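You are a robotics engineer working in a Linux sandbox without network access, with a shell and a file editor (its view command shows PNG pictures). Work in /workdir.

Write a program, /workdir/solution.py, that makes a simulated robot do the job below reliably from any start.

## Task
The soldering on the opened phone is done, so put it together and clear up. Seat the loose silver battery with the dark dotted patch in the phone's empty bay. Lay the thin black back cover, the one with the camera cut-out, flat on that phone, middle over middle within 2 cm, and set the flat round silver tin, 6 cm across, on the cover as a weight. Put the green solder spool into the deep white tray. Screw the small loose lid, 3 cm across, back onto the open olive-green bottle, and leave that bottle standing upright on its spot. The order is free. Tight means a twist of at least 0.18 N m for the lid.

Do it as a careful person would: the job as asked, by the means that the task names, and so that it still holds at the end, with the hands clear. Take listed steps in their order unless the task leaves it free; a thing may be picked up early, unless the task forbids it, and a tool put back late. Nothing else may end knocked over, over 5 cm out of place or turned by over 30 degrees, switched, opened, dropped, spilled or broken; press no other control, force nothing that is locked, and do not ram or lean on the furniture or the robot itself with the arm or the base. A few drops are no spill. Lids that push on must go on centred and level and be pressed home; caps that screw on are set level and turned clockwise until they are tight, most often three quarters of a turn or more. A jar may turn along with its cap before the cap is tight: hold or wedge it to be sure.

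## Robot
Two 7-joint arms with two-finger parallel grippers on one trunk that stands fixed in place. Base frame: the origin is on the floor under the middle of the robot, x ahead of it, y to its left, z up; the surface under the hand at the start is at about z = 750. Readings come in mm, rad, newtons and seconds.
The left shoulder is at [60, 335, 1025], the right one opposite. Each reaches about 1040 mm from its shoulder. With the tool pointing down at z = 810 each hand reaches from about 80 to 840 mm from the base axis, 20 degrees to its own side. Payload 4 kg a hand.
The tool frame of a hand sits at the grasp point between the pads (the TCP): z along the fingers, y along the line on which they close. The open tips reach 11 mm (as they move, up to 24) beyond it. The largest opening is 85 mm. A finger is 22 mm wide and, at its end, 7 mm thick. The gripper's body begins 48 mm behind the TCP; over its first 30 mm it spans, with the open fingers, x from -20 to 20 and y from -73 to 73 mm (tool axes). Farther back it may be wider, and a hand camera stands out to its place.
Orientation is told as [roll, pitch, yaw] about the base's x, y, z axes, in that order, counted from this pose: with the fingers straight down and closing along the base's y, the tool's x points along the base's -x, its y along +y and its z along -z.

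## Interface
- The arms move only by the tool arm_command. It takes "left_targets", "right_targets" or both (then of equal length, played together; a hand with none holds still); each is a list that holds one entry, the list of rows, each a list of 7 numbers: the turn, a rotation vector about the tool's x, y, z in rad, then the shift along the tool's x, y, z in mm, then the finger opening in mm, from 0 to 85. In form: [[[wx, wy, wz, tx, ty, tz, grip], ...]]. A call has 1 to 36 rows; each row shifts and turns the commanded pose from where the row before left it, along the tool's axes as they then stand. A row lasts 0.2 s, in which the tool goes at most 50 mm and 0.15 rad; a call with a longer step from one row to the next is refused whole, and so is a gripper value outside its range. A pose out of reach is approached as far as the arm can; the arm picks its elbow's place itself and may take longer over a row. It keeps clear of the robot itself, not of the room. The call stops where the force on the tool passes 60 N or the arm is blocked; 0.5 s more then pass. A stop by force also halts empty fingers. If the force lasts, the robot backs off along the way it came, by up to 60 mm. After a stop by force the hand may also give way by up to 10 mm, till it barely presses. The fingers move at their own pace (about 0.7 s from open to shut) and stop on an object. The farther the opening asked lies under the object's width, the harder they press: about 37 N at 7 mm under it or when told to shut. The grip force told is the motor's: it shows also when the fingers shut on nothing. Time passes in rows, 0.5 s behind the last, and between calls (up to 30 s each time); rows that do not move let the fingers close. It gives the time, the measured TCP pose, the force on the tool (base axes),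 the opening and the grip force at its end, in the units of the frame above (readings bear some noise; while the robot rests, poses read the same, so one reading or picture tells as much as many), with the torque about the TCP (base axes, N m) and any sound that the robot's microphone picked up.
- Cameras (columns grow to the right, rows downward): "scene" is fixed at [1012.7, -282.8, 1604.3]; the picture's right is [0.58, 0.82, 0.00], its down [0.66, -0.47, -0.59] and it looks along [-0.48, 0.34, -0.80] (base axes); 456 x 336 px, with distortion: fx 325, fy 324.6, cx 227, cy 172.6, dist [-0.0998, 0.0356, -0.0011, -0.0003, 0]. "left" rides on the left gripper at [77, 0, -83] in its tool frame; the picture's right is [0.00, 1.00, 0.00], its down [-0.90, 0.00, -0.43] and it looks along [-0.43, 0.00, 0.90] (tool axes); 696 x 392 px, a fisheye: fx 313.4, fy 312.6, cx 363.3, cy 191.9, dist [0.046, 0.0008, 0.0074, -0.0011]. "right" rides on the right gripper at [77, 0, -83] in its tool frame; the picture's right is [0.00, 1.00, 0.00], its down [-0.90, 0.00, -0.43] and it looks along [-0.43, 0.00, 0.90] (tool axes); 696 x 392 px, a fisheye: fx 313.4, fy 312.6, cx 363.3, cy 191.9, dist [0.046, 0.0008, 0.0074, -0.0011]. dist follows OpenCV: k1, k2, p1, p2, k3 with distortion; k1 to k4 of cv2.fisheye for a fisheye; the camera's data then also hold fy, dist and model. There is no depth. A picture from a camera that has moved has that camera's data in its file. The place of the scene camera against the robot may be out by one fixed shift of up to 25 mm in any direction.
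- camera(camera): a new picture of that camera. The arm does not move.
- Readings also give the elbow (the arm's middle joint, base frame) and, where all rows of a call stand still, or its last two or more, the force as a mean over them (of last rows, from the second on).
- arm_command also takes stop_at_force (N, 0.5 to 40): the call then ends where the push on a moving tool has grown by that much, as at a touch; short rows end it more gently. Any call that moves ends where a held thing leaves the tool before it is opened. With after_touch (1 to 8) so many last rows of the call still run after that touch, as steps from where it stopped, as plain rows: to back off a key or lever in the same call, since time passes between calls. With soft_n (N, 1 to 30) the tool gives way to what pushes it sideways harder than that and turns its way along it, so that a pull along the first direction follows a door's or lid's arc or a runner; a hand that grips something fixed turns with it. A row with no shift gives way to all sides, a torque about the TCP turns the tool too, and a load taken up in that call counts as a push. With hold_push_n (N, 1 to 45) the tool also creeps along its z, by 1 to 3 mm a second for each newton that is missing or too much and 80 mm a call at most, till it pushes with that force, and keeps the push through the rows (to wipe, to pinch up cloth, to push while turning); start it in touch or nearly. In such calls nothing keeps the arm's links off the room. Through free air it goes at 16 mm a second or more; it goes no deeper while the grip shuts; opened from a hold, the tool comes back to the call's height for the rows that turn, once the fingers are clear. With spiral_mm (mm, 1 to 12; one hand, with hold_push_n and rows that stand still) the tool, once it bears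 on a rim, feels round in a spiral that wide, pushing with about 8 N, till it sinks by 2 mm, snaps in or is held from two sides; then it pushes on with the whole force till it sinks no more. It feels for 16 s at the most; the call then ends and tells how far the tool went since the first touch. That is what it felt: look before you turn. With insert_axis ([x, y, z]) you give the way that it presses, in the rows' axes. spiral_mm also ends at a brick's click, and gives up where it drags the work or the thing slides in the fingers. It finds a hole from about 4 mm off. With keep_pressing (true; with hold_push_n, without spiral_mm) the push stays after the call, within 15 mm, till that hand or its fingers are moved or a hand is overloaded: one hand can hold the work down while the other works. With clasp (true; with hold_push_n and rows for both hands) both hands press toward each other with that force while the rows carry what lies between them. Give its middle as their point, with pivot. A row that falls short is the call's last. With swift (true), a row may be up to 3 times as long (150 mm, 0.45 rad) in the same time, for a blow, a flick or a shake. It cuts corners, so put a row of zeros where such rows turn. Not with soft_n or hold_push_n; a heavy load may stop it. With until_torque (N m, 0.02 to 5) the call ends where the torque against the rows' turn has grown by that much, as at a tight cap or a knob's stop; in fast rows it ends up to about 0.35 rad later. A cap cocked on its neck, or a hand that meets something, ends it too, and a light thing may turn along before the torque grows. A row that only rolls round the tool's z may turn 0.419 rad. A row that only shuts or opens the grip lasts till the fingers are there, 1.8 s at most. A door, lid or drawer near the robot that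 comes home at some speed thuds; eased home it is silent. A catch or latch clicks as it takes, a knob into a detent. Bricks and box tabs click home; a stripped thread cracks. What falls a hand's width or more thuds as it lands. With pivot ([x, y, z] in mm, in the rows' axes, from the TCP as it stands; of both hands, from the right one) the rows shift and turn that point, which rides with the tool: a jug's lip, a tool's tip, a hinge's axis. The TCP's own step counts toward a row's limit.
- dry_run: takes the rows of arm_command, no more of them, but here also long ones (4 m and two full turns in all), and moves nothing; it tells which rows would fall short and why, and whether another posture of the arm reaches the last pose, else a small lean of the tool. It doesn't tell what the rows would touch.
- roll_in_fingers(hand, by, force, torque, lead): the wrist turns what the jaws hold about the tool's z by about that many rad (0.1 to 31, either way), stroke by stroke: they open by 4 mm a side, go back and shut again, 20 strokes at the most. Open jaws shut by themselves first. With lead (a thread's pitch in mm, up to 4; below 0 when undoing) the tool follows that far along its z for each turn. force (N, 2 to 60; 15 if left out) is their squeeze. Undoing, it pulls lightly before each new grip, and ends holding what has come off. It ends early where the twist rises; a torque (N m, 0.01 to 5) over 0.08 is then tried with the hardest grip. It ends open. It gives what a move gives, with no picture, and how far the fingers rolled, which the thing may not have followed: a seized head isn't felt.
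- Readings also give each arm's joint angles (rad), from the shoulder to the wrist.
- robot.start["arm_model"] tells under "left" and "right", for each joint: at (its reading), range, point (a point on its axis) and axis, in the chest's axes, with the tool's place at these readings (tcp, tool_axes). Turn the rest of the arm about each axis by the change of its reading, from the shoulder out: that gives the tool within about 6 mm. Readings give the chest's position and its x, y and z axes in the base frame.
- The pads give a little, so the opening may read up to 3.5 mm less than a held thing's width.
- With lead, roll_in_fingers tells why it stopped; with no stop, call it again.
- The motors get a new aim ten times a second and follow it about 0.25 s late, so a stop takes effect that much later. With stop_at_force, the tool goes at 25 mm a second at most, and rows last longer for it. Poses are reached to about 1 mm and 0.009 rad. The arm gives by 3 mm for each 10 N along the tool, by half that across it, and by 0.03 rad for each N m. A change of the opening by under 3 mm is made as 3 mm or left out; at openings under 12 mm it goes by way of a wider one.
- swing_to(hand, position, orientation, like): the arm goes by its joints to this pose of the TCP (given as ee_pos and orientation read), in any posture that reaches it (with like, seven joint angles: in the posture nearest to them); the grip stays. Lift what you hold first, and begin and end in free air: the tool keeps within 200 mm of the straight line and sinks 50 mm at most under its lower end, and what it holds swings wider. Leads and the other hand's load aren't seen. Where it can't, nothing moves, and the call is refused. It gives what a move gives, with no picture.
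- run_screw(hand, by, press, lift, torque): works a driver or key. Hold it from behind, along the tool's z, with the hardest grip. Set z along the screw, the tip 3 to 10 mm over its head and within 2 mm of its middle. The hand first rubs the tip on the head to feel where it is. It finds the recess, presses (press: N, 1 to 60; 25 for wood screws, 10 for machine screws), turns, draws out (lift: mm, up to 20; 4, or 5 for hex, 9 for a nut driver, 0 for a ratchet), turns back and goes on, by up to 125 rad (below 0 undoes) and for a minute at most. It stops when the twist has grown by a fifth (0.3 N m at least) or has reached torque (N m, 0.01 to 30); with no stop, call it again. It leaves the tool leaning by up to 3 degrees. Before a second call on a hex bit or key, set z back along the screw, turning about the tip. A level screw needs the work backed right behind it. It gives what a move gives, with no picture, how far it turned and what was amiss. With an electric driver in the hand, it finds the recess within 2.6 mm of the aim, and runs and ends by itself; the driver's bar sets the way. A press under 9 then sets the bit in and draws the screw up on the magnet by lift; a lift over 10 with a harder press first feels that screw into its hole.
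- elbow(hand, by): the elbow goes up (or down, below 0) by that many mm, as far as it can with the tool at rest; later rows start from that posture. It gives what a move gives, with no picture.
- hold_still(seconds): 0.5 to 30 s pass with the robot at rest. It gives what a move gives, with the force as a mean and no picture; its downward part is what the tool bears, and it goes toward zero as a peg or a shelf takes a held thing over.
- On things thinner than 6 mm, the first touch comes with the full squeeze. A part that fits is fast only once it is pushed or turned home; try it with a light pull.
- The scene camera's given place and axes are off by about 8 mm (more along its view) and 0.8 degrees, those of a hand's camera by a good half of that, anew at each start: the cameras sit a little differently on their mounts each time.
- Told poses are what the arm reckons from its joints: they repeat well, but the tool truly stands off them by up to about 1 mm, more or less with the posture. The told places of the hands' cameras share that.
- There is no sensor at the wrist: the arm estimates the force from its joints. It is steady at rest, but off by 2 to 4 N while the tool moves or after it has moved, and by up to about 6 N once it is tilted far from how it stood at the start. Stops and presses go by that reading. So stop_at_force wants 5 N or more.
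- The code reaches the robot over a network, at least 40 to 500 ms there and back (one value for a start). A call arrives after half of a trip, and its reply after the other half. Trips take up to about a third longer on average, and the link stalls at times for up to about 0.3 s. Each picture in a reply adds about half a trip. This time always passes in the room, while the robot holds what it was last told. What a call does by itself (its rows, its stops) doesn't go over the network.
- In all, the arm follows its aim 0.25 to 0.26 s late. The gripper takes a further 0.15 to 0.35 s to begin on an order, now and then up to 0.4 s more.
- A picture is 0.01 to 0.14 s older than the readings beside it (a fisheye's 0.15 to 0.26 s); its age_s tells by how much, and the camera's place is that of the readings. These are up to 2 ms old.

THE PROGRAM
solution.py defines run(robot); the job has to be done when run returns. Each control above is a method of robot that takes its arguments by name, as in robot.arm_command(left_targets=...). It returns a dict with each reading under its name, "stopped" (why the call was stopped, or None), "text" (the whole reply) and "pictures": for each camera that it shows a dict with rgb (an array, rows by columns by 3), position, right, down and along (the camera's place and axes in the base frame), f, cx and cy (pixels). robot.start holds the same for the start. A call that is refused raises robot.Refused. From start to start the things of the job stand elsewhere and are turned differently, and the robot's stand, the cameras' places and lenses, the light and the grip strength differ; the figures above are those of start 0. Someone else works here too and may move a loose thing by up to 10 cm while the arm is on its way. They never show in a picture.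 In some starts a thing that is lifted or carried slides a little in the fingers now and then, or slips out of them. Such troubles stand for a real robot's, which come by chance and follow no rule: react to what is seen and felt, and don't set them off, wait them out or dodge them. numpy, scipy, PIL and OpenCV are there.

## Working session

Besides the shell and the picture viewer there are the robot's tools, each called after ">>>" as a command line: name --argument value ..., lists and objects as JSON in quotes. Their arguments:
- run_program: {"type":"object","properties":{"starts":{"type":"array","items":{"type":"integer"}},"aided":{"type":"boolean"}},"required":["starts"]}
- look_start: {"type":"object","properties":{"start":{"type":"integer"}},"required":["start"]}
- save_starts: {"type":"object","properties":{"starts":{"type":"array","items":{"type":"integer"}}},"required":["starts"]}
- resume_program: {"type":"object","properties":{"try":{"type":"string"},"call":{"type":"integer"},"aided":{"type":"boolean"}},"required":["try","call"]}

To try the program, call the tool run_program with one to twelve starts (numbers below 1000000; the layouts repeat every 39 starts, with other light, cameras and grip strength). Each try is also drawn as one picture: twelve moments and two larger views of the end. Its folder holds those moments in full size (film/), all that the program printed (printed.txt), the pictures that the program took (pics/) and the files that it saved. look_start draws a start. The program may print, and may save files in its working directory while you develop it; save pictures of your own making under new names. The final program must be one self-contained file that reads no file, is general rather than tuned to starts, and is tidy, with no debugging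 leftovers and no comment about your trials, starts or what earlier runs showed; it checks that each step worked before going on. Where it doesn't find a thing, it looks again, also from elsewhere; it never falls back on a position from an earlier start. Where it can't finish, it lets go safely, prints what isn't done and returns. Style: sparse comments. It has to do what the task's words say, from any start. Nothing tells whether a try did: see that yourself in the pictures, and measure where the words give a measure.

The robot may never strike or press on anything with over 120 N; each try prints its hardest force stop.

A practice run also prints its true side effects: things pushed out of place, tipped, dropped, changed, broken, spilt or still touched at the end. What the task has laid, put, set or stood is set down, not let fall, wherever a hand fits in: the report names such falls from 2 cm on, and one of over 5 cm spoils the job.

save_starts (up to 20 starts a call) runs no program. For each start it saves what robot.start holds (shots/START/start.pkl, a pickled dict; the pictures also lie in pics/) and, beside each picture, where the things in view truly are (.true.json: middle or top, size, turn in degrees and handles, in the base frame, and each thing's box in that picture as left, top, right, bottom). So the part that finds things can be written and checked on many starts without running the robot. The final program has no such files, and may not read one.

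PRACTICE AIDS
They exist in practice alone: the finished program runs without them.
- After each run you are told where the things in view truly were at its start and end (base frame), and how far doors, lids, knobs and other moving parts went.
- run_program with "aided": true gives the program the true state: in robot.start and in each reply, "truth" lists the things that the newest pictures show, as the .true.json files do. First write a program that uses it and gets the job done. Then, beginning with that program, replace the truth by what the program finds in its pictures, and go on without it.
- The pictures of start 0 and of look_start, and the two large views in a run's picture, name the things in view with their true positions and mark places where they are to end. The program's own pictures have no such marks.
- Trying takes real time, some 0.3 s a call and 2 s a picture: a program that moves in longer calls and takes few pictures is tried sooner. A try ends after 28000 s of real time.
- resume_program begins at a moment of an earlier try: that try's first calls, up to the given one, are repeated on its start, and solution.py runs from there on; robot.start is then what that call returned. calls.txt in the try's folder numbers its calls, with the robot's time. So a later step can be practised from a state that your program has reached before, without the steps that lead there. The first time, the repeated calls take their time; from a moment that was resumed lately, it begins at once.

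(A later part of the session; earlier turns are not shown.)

View /workdir/runs/025_start1/film.png

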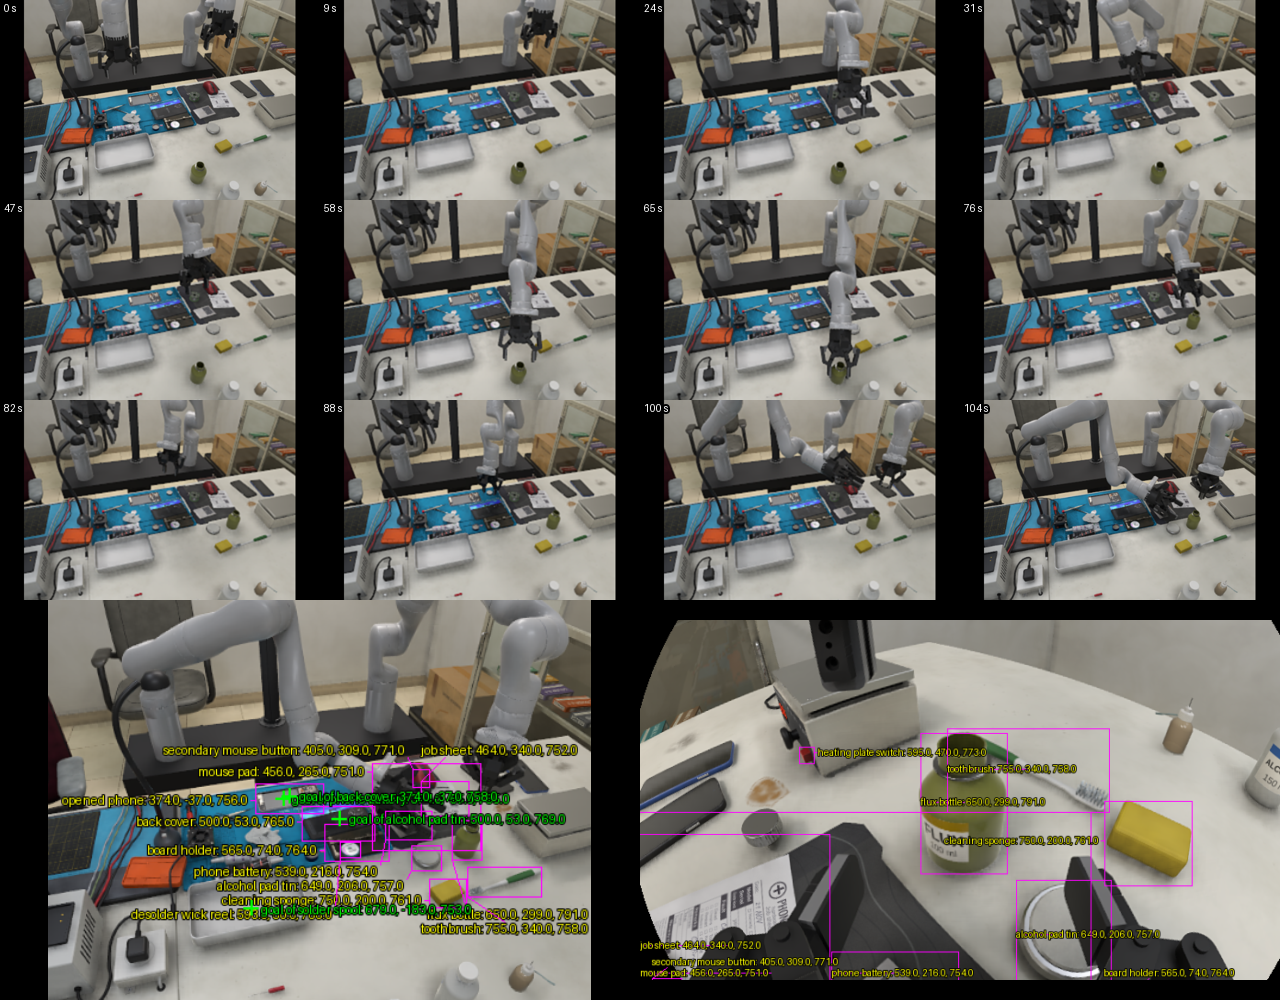

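```bash
cd /workdir; cat mk.sh; wc -l src/*.py; cat src/a_head.py src/b_view.py
```

```text
cd /workdir/src; cat a_head.py b_view.py c_find.py d_arm.py e_job.py > ../final.py; if [ "$1" = final ]; then cp ../final.py ../solution.py; else cat ../final.py dev.py > ../solution.py; fi; python -c "compile(open('/workdir/solution.py').read(),'s','exec')"; wc -l ../final.py
   62 src/a_head.py
  112 src/b_view.py
  247 src/c_find.py
  110 src/d_arm.py
   50 src/dev.py
  611 src/e_job.py
   15 src/exp.py
   28 src/x_collect.py
   15 src/x_lid.py
 1250 total
import collections
import contextlib
import copy
import itertools

import cv2
import numpy as np
from scipy.ndimage import gaussian_filter1d
from scipy.optimize import least_squares, minimize
from scipy.spatial.transform import Rotation

TABLE = 750.0
SHOULDER = {"left": np.array([60.0, 335.0, 1025.0]), "right": np.array([60.0, -335.0, 1025.0])}
WRIST = 309.5
CAMERA = np.array([77.0, 0.0, -83.0])
LEVEL = np.diag([-1.0, 1.0, -1.0])
UP = np.array([0.0, 0.0, 1.0])
STILL = [0.0] * 6
rad = np.radians


class Trouble(Exception):
    """A step did not go as planned."""


def wrap(angle):
    return (angle + np.pi) % (2 * np.pi) - np.pi


def unit(angle):
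    return np.array([np.cos(angle), np.sin(angle)])


def at(xy, z):
    return np.array([xy[0], xy[1], z], float)


def apart(a, b):
    return float(np.hypot(a[0] - b[0], a[1] - b[1]))


def bearing(point, hand="left"):
    return float(np.arctan2(point[1] - SHOULDER[hand][1], point[0] - SHOULDER[hand][0]))


def tipped(lean):
    """The turn by a rotation vector that lies level."""
    return Rotation.from_rotvec(at(lean, 0)).as_matrix()


def frame(heading, tilt, roll=0.0):
    """Tool axes whose camera side faces `heading` and whose fingers point that way by `tilt`."""
    x = at(unit(heading) * np.cos(tilt), np.sin(tilt))
    z = at(unit(heading) * np.sin(tilt), -np.cos(tilt))
    return tipped(unit(heading) * roll) @ np.column_stack([x, np.cross(z, x), z])


def tip_depth(gap, tilt=0.0):
    """How far the lowest corner of a finger lies under the TCP."""
    reach = np.interp(gap, [0, 15, 32, 50, 65, 75, 85], [24.1, 24.3, 23.5, 20.8, 17.7, 14.5, 11.0])
    return float(reach * np.cos(tilt) + 11 * np.sin(abs(tilt)))


class View:
    """A hand camera's picture; `mount` corrects its given pose (mrad, then mm, in its own axes)."""

    def __init__(self, picture, gap, mount=(0.0,) * 6, white=(1.0, 1.0, 1.0)):
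        self.picture, self.gap = picture, gap
        self.focal = np.array([picture["f"], picture["fy"]])
        self.middle = np.array([picture["cx"], picture["cy"]])
        given = np.array([picture["right"], picture["down"], picture["along"]], float).T
        turn, shift = Rotation.from_rotvec(np.array(mount[:3]) / 1000).as_matrix(), np.array(mount[3:])
        self.axes = given @ turn
        self.position = np.array(picture["position"], float) + given @ shift
        self.image = np.asarray(picture["rgb"], np.float32) / np.float32(white)
        self.soft = cv2.GaussianBlur(self.image, (0, 0), 0.7)
        self.clear = self.free_pixels(turn, shift)

    def bend(self, angle):
        k, square = self.picture["dist"], angle * angle
        return 1 + square * (k[0] + square * (k[1] + square * (k[2] + square * k[3])))

    def lens(self, local):
        off = np.hypot(local[..., 0], local[..., 1]) + 1e-9
        angle = np.minimum(np.arctan2(off, local[..., 2]), 1.4)
        return local[..., :2] * (angle * self.bend(angle) / off)[..., None] * self.focal + self.middle

    def pixels(self, points):
        return self.lens((np.asarray(points, float) - self.position) @ self.axes)

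    def rays(self, pixels):
        """Unit directions in the camera's own axes."""
        flat = (pixels - self.middle) / self.focal
        angle = bent = np.linalg.norm(flat, axis=-1) + 1e-9
        for _ in range(8):
            angle = bent / self.bend(angle)
        return np.concatenate([flat * (np.sin(angle) / bent)[..., None], np.cos(angle)[..., None]], -1)

    def free_pixels(self, turn, shift):
        """Pixels that show neither the fingers nor the dark edge of the lens."""
        clear = np.zeros(self.image.shape[:2], np.uint8)
        cv2.circle(clear, tuple(int(v) for v in self.middle), 335, 1, -1)
        clear[:3], clear[-3:] = 0, 0
        half, tip = self.gap / 2, tip_depth(self.gap)
        pad = [(half - 1.5, tip + 2), (half + 10, tip + 2), (half - 1.5, tip - 42), (half + 22, tip - 42)]
        link = [(half + 2, tip - 42), (half + 26, tip - 42), (10, -54), (72, -54)]
        to_camera = np.array([[0, 1, 0], [-0.903, 0, -0.43], [-0.43, 0, 0.903]])
        for side, (outline, depth) in itertools.product((-1, 1), ((pad, 14), (link, 21))):
            corners = np.array([(x, side * y, z) for y, z in outline for x in (-depth, depth)])
            local = ((corners - CAMERA) @ to_camera.T - shift) @ turn
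            cv2.fillConvexPoly(clear, cv2.convexHull(self.lens(local).astype(np.int32)), 0)
        return clear

    def levelled(self, thing):
        """This view in a world that is turned so that the leaning thing lies level."""
        view, back, centre = copy.copy(self), tipped(thing.lean).T, at(thing.xy, thing.z)
        view.position, view.axes = centre + back @ (self.position - centre), back @ self.axes
        return view

    def hide(self, points):
        """Leave out the pixels that a held thing with these corners covers."""
        cv2.fillConvexPoly(self.clear, cv2.convexHull(self.pixels(points).astype(np.int32)), 0)

    def sample(self, points, blur=False):
        """Colours at a grid of points, and where these are in view."""
        uv = self.pixels(points).astype(np.float32)
        colours = cv2.remap(self.soft if blur else self.image, uv, None, cv2.INTER_LINEAR, borderMode=cv2.BORDER_REPLICATE)
        return colours, cv2.remap(self.clear, uv, None, cv2.INTER_NEAREST) > 0

    def shows(self, centre, radius):
        """The share of a level square that is in view."""
        return self.sample(grid(centre, (radius, radius), radius / 4, centre[2]))[1].mean()


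def grid(centre, half, step, z, yaw=0.0):
    """Level grid of points; rows run along `yaw`, columns to the left of it."""
    along, across = (np.arange(-round(h / step), round(h / step) + 1) * step for h in half)
    xy = np.asarray(centre[:2]) + along[:, None, None] * unit(yaw) + across[None, :, None] * unit(yaw + np.pi / 2)
    return np.dstack([xy, np.full(xy.shape[:2], z)])


def calibrate(views):
    """The mount error under which the rays to matched features meet best."""
    sift, features = cv2.SIFT_create(1500, contrastThreshold=0.02), []
    points = grid((600, 60), (330, 400), 0.7, TABLE + 6)
    for view in views:
        colours, seen = view.sample(points)
        grey = colours.mean(axis=2)
        grey = np.clip(grey * 200 / np.percentile(grey[seen], 90), 0, 255).astype(np.uint8)
        near = seen & (np.linalg.norm(points - view.position, axis=2) < 460)
        keys, marks = sift.detectAndCompute(grey, cv2.erode(near.astype(np.uint8), np.ones((15, 15))))
        if len(keys) > 10:
            places = points[0, 0] + 0.7 * np.array([(k.pt[1] - 0.25, k.pt[0] - 0.25, 0) for k in keys])
            features.append((view, places, marks, view.rays(view.pixels(places))))
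    pairs = []
    for a, b in itertools.combinations(features, 2):
        good = [(m.queryIdx, m.trainIdx) for m, n in cv2.BFMatcher().knnMatch(a[2], b[2], k=2)
                if m.distance < 0.75 * n.distance and apart(a[1][m.queryIdx], b[1][m.trainIdx]) < 35]
        if len(good) >= 8:
            first, second = np.array(good).T
            pairs.append((a[0], a[3][first], b[0], b[3][second]))

    def misses(mount):
        turn, out = Rotation.from_rotvec(mount[:3] / 1000).as_matrix(), [mount / [8, 8, 8, 4, 4, 4]]
        for a, rays_a, b, rays_b in pairs:
            rays_a, rays_b = rays_a @ (a.axes @ turn).T, rays_b @ (b.axes @ turn).T
            base = b.position - a.position + (b.axes - a.axes) @ mount[3:]
            scale = np.sqrt((np.cross(base, rays_a) ** 2).sum(1) + (np.cross(base, rays_b) ** 2).sum(1))
            out.append(np.cross(rays_a, rays_b) @ base / scale * a.focal[0] / 0.4)
        return np.concatenate(out)

    mount = least_squares(misses, np.zeros(6), loss="soft_l1").x
    return least_squares(misses, mount, loss="cauchy").x
```

```bash
cd /workdir; cat src/c_find.py src/d_arm.py
```

```text
def line(start, end):
    """Edge elements: u, v and the direction of the normal."""
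    count = max(2, round(apart(start, end) / 2.5))
    normal = np.arctan2(end[1] - start[1], end[0] - start[0]) + np.pi / 2
    return np.column_stack([np.linspace(start, end, count), np.full(count, normal)])


def box(back, front, right, left, corner=2.0):
    return np.vstack([line((back + corner, v), (front - corner, v)) for v in (right, left)]
                     + [line((u, right + corner), (u, left - corner)) for u in (back, front)])


def ring(radius, u=0.0, v=0.0, count=40):
    angles = np.linspace(0, 2 * np.pi, count, endpoint=False)
    return np.column_stack([u + radius * np.cos(angles), v + radius * np.sin(angles), angles])


def patch(back, front, right, left):
    return np.array(list(itertools.product(np.linspace(back, front, 9), np.linspace(right, left, 9))))


def band(inner, outer):
    return np.vstack([ring(radius, count=20)[:, :2] for radius in np.linspace(inner, outer, 4)])


def light(colours):
    return np.median(colours.mean(axis=1))


def tint(colours):
    return np.median(np.ptp(colours, axis=1) / (colours.max(axis=1) + 0.05))


def mottle(colours):
    return np.subtract(*np.percentile(colours.mean(axis=1), [90, 10])) / (light(colours) + 0.1)


def ramp(value, bad, good):
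    return float(np.clip((value - bad) / (good - bad), 0, 1))


def like_battery(look):
    body, dots = look(patch(6, 38, -25, 25)), look(patch(-34, -6, -22, 21))
    return [ramp(light(body), 0.25, 0.42), ramp(tint(body), 0.3, 0.18), ramp(light(dots) / light(body), 0.97, 0.8)]


def like_phone(look):
    bay, board = look(patch(8, 55, -25, 25)), look(patch(-72, -32, -30, 30))
    plate, beside = look(patch(67, 74, -26, -14)), look(patch(66, 76, 14, 30))
    return [ramp(tint(bay), 0.35, 0.2), ramp(tint(board), 0.45, 0.3), ramp(mottle(board), 0.12, 0.3),
            ramp(light(plate) / light(beside), 0.95, 1.15)]


def like_cover(look):
    body = look(patch(-25, 55, -30, 30))
    label = look(patch(64, 70, -22, 20))
    return [ramp(light(body), 0.62, 0.45), ramp(tint(body), 0.35, 0.22), ramp(light(label) / light(body), 0.95, 1.12)]


def like_lid(look):
    top, rim, around = look(band(2, 10)), look(band(11.5, 13.5)), look(band(20, 24))
    change = np.median(np.linalg.norm(around - np.median(top, axis=0), axis=1))
    return [ramp(tint(top), 0.3, 0.18), ramp(tint(rim), 0.3, 0.2), ramp(mottle(top), 1.1, 0.75),
            ramp(light(rim) / light(top), 0.6, 0.78), ramp(light(top), 0.2, 0.3), ramp(change, 0.05, 0.15)]


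def like_tin(look):
    top = look(band(3, 22))
    return [ramp(light(top), 0.35, 0.55), ramp(tint(top), 0.2, 0.12), ramp(mottle(top), 0.35, 0.2)]


def like_spool(look):
    hub, top, rim = look(band(1, 5)), look(band(12, 21)), look(band(23, 25))
    green = np.percentile((rim[:, 1] - np.maximum(rim[:, 0], rim[:, 2])) / (rim[:, 1] + 0.1), 75)
    return [ramp(light(hub) / light(top), 0.85, 0.6), ramp(green, 0.0, 0.05), ramp(tint(top), 0.55, 0.4)]


def olive(colours):
    red, green, blue = colours.T
    return np.mean((green > 1.3 * blue) & (green > 0.95 * red) & (green < 1.4 * red))


def like_bottle(look):
    return [ramp(olive(look(band(19, 24), 30)), 0.1, 0.3), ramp(light(look(band(1, 8))), 0.4, 0.26)]


def like_capped(look):
    top = look(band(2, 12))
    return [ramp(olive(look(band(19, 24), 30)), 0.05, 0.2), ramp(light(top), 0.15, 0.25), ramp(olive(top), 0.4, 0.2)]


def like_tray(look):
    floor = look(patch(-80, 80, -38, 38))
    return [ramp(light(floor), 0.45, 0.65), ramp(tint(floor), 0.22, 0.13), ramp(mottle(floor), 0.6, 0.4)]


Shape = collections.namedtuple("Shape", "name top height radius period enough looks edges")
Find = collections.namedtuple("Find", "xy yaw z score lean", defaults=[1.0, np.zeros(2)])
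BATTERY = Shape("battery", TABLE + 6, 4, 55, 2 * np.pi, 0.8, like_battery,
                np.vstack([box(-44.5, 44.5, -32.5, 32.5), box(-37.6, -2, -26.2, 24)]))
PHONE = Shape("phone", TABLE + 9, 7, 88, 2 * np.pi, 0.8, like_phone,
              np.vstack([box(-79.4, 79.3, -36, 36, 8), box(65, 76, -28.3, -11.6, 1), line((-72.6, -28), (-72.6, -12))]))
COVER = Shape("cover", TABLE + 15.5, 2.5, 88, 2 * np.pi, 0.7, like_cover,
              np.vstack([box(-80.5, 80.5, -37, 37, 8), ring(14.5, -55, -19), box(62, 72, -27, 23)]))
LID = Shape("lid", TABLE + 12.5, 10.5, 16, 0, 0.86, like_lid, ring(15.8))
TIN = Shape("tin", TABLE + 14, 14, 30, 0, 0.68, like_tin, np.vstack([ring(27), ring(30)]))
SPOOL = Shape("spool", TABLE + 28, 26, 25, 0, 0.65, like_spool, np.vstack([ring(7.5), ring(25)]))
BOTTLE = Shape("bottle", TABLE + 83, 83, 26, 0, 0.6, like_bottle, ring(13))
CAPPED = Shape("bottle", TABLE + 86.5, 86.5, 26, 0, 0.6, like_capped, ring(15.8))
TRAY = Shape("tray", TABLE + 32, 32, 120, np.pi, 0.7, like_tray, box(-104, 104, -59, 59, 10))


def spread(local, xy, yaw):
    return np.asarray(xy[:2]) + local[:, :1] * unit(yaw) + local[:, 1:2] * unit(yaw + np.pi / 2)


def raised(xy, z):
    return np.concatenate([xy, np.full(xy.shape[:-1] + (1,), z)], -1)


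def merit(view, points):
    """Pixels a square millimetre: the weight of a view at these points."""
    away = view.position - points
    return view.focal[0] ** 2 * np.maximum(away[..., 2], 0) / np.linalg.norm(away, axis=-1) ** 3


def edge_field(views, points, step):
    """Edge strength and doubled edge direction on a grid, merged over the views."""
    total, weights = np.zeros(points.shape[:2] + (2,), np.float32), np.full(points.shape[:2], 1e-3, np.float32)
    for view in views:
        colours, seen = view.sample(points, blur=True)
        tone = cv2.GaussianBlur(np.sqrt(colours + 0.02), (0, 0), 0.6)
        du, dv = (cv2.Sobel(tone, -1, *order, scale=1 / (8 * step)) for order in ((0, 1), (1, 0)))
        uu, vv, uv = (du * du).sum(2), (dv * dv).sum(2), (du * dv).sum(2)
        weight = cv2.erode(seen.astype(np.uint8), np.ones((3, 3))) * merit(view, points) ** 2
        total += np.dstack([uu - vv, 2 * uv]) * (weight / (uu + vv + 0.01 ** 2))[..., None]
        weights += weight
    return total / weights[..., None], weights


def candidates(shape, views, centre, half, z, count):
    """Poses at which the shape's edges lie best on those in the pictures."""
    step = 1.5 if shape.radius < 40 else 2.0
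    reach = int(np.linalg.norm(shape.edges[:, :2], axis=1).max() / step) + 2
    points = grid(centre, np.add(half, reach * step), step, z)
    field = cv2.GaussianBlur(edge_field(views, points, step)[0], (0, 0), 0.7)
    best = turns = 0
    for yaw in np.arange(0, shape.period or 0.01, 2.2 * step / shape.radius):
        rows, columns = (np.round(spread(shape.edges, (0, 0), yaw) / step).astype(int) + reach).T
        mask = np.zeros((2 * reach + 1, 2 * reach + 1, 2), np.float32)
        np.add.at(mask, (rows, columns), unit(2 * (shape.edges[:, 2] + yaw)).T)
        match = cv2.matchTemplate(field, mask, cv2.TM_CCORR)
        best, turns = np.maximum(match, best), np.where(match > best, yaw, turns)
    peaks = np.argwhere(best >= cv2.dilate(best, np.ones((9, 9))))
    peaks = sorted(map(tuple, peaks), key=lambda peak: -best[peak])[:count]
    return [(points[row + reach, column + reach, :2], float(turns[row, column])) for row, column in peaks]


def fit(shape, views, xy, yaw, z, window=4.0):
    """Shift the shape a little onto the strongest edges next to it; a round one may swell, another turn."""
    offsets = np.arange(-window - 3, window + 3.01, 0.25)
    turn, swell = 1 / shape.radius if shape.period else 0, 0.0
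    for span in (window, 1.0):
        places, normals = spread(shape.edges, xy, yaw), unit(shape.edges[:, 2] + yaw).T
        points = raised(places[:, None] + (offsets[:, None] + swell) * normals[:, None], z)
        votes = np.zeros(points.shape[:2])
        for view in views:
            colours, seen = view.sample(points, blur=True)
            tone = gaussian_filter1d(np.sqrt(colours + 0.02), 2, axis=1, order=1)
            slope = np.linalg.norm(tone, axis=2) * 4
            weight = seen.all(axis=1) * merit(view, points[:, 0]) ** 2
            votes += weight[:, None] * (slope / (slope.max(axis=1, keepdims=True) + 0.01)) ** 2
        lever = places - xy
        third = turn * (lever[:, 0] * normals[:, 1] - lever[:, 1] * normals[:, 0]) if turn else np.full(len(lever), 0.3)
        effect, steps = np.column_stack([normals, third]), np.linspace(-span, span, 11)
        moves = np.array(sorted(itertools.product(steps, repeat=3), key=np.linalg.norm))
        index = np.clip((moves @ effect.T - offsets[0]) / 0.25, 0, len(offsets) - 1.001)
        low, each = index.astype(int), np.arange(len(places))
        move = moves[(votes[each, low] * (low + 1 - index) + votes[each, low + 1] * (index - low)).sum(1).argmax()]
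        xy, yaw, swell = xy + move[:2], yaw + move[2] * turn, 0.0 if turn else 0.3 * move[2]
    return xy, wrap(yaw)


def rating(shape, views, xy, yaw, z):
    """From 0 to 1: how well edges and colours bear the shape out at this pose."""
    half = np.abs(shape.edges[:, :2]).max(axis=0) + 5
    field, weights = edge_field(views, grid(xy, half, 1.0, z, yaw), 1.0)
    support = []
    for offset in (-1, 0, 1):
        cells = tuple(np.round(shape.edges[:, :2] + offset * unit(shape.edges[:, 2]).T + np.round(half)).astype(int).T)
        support.append((field[cells] * unit(2 * shape.edges[:, 2]).T).sum(1))
    shown = weights[cells] > 0.01
    if shown.mean() < 0.3:
        return 0.0
    verdicts = []
    for view in views:
        def look(local, drop=0.0):
            colours, seen = view.sample(raised(spread(local, xy, yaw), z - drop)[None])
            return colours[seen] if seen.mean() > 0.3 else np.full((1, 3), np.nan)
        marks = [mark for mark in shape.looks(look) if np.isfinite(mark)]
        if marks:
            verdicts.append((min(marks), merit(view, at(xy, z)) ** 2 + 1e-6))
    looks = np.average([v for v, _ in verdicts], weights=[w for _, w in verdicts]) if verdicts else 0.0
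    return float(np.max(support, axis=0)[shown].mean() * ramp(shown.mean(), 0.0, 0.6) * looks)


def best_views(views, point, radius):
    return sorted(views, key=lambda view: -merit(view, point) * view.shows(point, radius))[:3]


def locate(shape, views, centre=(690, 60), half=(420, 400), z=None):
    """The level pose within a rectangle that the pictures bear out best."""
    z, finds = z or shape.top, []
    for xy, yaw in candidates(shape, views, centre, half, z, 12):
        useful = best_views(views, at(xy, z), shape.radius)
        xy, yaw = fit(shape, useful, xy, yaw, z)
        finds.append(Find(xy, yaw, z, rating(shape, useful, xy, yaw, z)))
    return max(finds, key=lambda find: find.score)


def settle(shape, views, find):
    """Fit height and lean as well, for a thing that may have come to lie on others."""
    views, normals = best_views(views, at(find.xy, find.z), shape.radius), unit(shape.edges[:, 2]).T
    turn = 1 / shape.radius if shape.period else 0

    def moved(step):
        return Find(find.xy + step[:2], find.yaw + step[2] * turn, find.z + step[3], 0, step[4:] * turn)

    def dullness(step, widths):
        pose, total = moved(step), 0.0
        rings = [spread(shape.edges[:, :2] + width * normals, pose.xy, pose.yaw) for width in np.r_[widths, -widths]]
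        for view in views:
            colours, seen = view.levelled(pose).sample(raised(np.array(rings), pose.z), blur=True)
            change = np.linalg.norm(np.subtract(*np.split(np.sqrt(colours + 0.02), 2)), axis=2)
            total -= np.mean(np.where(seen.all(axis=0), np.tanh(change / 0.2), 0.3))
        return total

    step = np.zeros(6)
    for widths, size in (((1, 2, 3), 5), ((0.6, 1.2, 2), 3), ((0.5, 1), 1.5)):
        start = step + size * np.vstack([np.zeros(6), np.eye(6)])
        step = minimize(dullness, step, (np.array(widths),), "Nelder-Mead",
                        options={"initial_simplex": start, "xatol": 0.1, "fatol": 1e-3}).x
    step[4:] *= np.linalg.norm(step[4:]) * turn > 0.04
    pose = moved(step)
    return pose._replace(score=rating(shape, [view.levelled(pose) for view in views], *pose[:3]))

class Arm:
    """One arm, moved by TCP position and the angles heading, tilt and roll."""

    def __init__(self, robot, hand, readings):
        self.robot, self.hand, self.readings = robot, hand, readings
        self.grip = min(85.0, self.gap)
        self.aim, self.axes = self.measured()

    def read(self, name):
        return self.readings[f"{self.hand}_{name}"]

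    def measured(self):
        return self.pos, Rotation.from_euler("xyz", self.read("orientation")).as_matrix() @ LEVEL

    @property
    def pos(self):
        return np.array(self.read("ee_pos"), float)

    @property
    def gap(self):
        return float(self.read("finger_gap"))

    @property
    def tilt(self):
        return float(np.arctan2(self.axes[2, 0], -self.axes[2, 2]))

    @property
    def heading(self):
        """Counted on the branch that the last joint is on, so that no turn crosses its stop."""
        spin = self.read("joint angles")[6] * (1 if self.hand == "right" else -1)
        rough = bearing(self.pos, self.hand) + spin
        return rough + wrap(np.arctan2(self.axes[0, 1], -self.axes[1, 1]) - rough)

    def call(self, control, **arguments):
        """Rows count from the commanded pose, which gives way to the measured one after a stop or a miss."""
        self.readings.update(getattr(self.robot, control)(**arguments))
        pos, axes = self.measured()
        if self.readings["stopped"] or np.linalg.norm(pos - self.aim) > 4 or np.abs(axes - self.axes).max() > 0.025:
            self.aim, self.axes = pos, axes
        return self.readings["stopped"]

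    def send(self, rows, **options):
        for first in range(0, len(rows), 36):
            part = [[float(v) for v in row] + [float(self.grip)] for row in rows[first:first + 36]]
            for row in part:
                self.aim = self.aim + self.axes @ row[3:6]
                self.axes = self.axes @ Rotation.from_rotvec(row[:3]).as_matrix()
            stopped = self.call("arm_command", **{f"{self.hand}_targets": [part]}, **options)
            if stopped:
                return stopped
        return None

    def poses(self, points, step, heading=None, tilt=None, roll=0.0):
        """Positions and angles through `points`, the turn spread evenly over the whole way."""
        way = np.array([self.aim, *points], float)
        start, ahead = np.array([self.heading, self.tilt, -np.arcsin(self.axes[2, 1])]), bearing(way[-1], self.hand)
        heading = start[0] if heading is None else ahead + wrap(heading - ahead)
        turn = [heading, start[1] if tilt is None else tilt, roll] - start
        legs = np.linalg.norm(np.diff(way, axis=0), axis=1) + 1e-6
        marks = np.r_[0, np.cumsum(legs)] / legs.sum()
        for leg, begin, end in zip(legs, marks, marks[1:]):
            count = int(np.ceil(max(leg / step, np.linalg.norm(turn) * (end - begin) / 0.125)))
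            for share in np.linspace(begin, end, count + 1)[1:]:
                yield np.array([np.interp(share, marks, column) for column in way.T]), start + turn * share

    def rows(self, points, step, *goal):
        rows, here, axes = [], self.aim, self.axes
        for there, angles in self.poses(points, step, *goal):
            turned = frame(*angles)
            rows.append([*Rotation.from_matrix(axes.T @ turned).as_rotvec(), *(axes.T @ (there - here))])
            here, axes = there, turned
        return rows

    def go(self, *points, angles=(), grip=None, step=45.0, pause=False, **options):
        if grip is not None:
            self.grip = grip
        stopped = self.send(self.rows(points, step, *angles) + [STILL] * (2 if pause else 0), **options)
        if stopped or np.linalg.norm(self.pos - points[-1]) > 25:
            raise Trouble(f"the {self.hand} arm did not get there ({stopped or 'out of reach'})")

    def swing(self, point, heading, tilt):
        """Go there by the joints, ending with the elbow straight above the arm."""
        side, ahead = 1 if self.hand == "right" else -1, bearing(point, self.hand)
        spin = wrap(heading - ahead)
        like = [side * ahead, 0.5, 0.0, 1.7, 0.0, 1.04 - tilt * np.cos(spin), side * spin]
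        turn = Rotation.from_matrix(frame(heading, tilt) @ LEVEL).as_euler("xyz")
        stopped = self.call("swing_to", hand=self.hand, position=[float(v) for v in point],
                            orientation=[float(v) for v in turn], like=[float(v) for v in like])
        if stopped:
            raise Trouble(f"the {self.hand} arm did not get there ({stopped})")

    def set_grip(self, grip):
        self.grip = grip
        self.send([STILL])

    def touch(self, xy, level, angles=()):
        """Sink gently to a touch that is expected with the TCP at `level`; gives the height of the touch."""
        first = None
        for _ in range(3):
            rows = self.rows([at(xy, min(level + 5, self.pos[2]))], 4.0, *angles)
            rows += [[0, 0, 0, *(self.axes.T @ UP * -1.5)]] * 13
            if not self.send(rows, stop_at_force=6):
                level = self.pos[2] - 6
                continue
            if self.pos[2] < level + 3 or (first and abs(self.pos[2] - first) < 2):
                return self.pos[2]
            first = self.pos[2]
            self.go(self.pos + 4 * UP, angles=angles)
        raise Trouble("no firm touch was felt")
```

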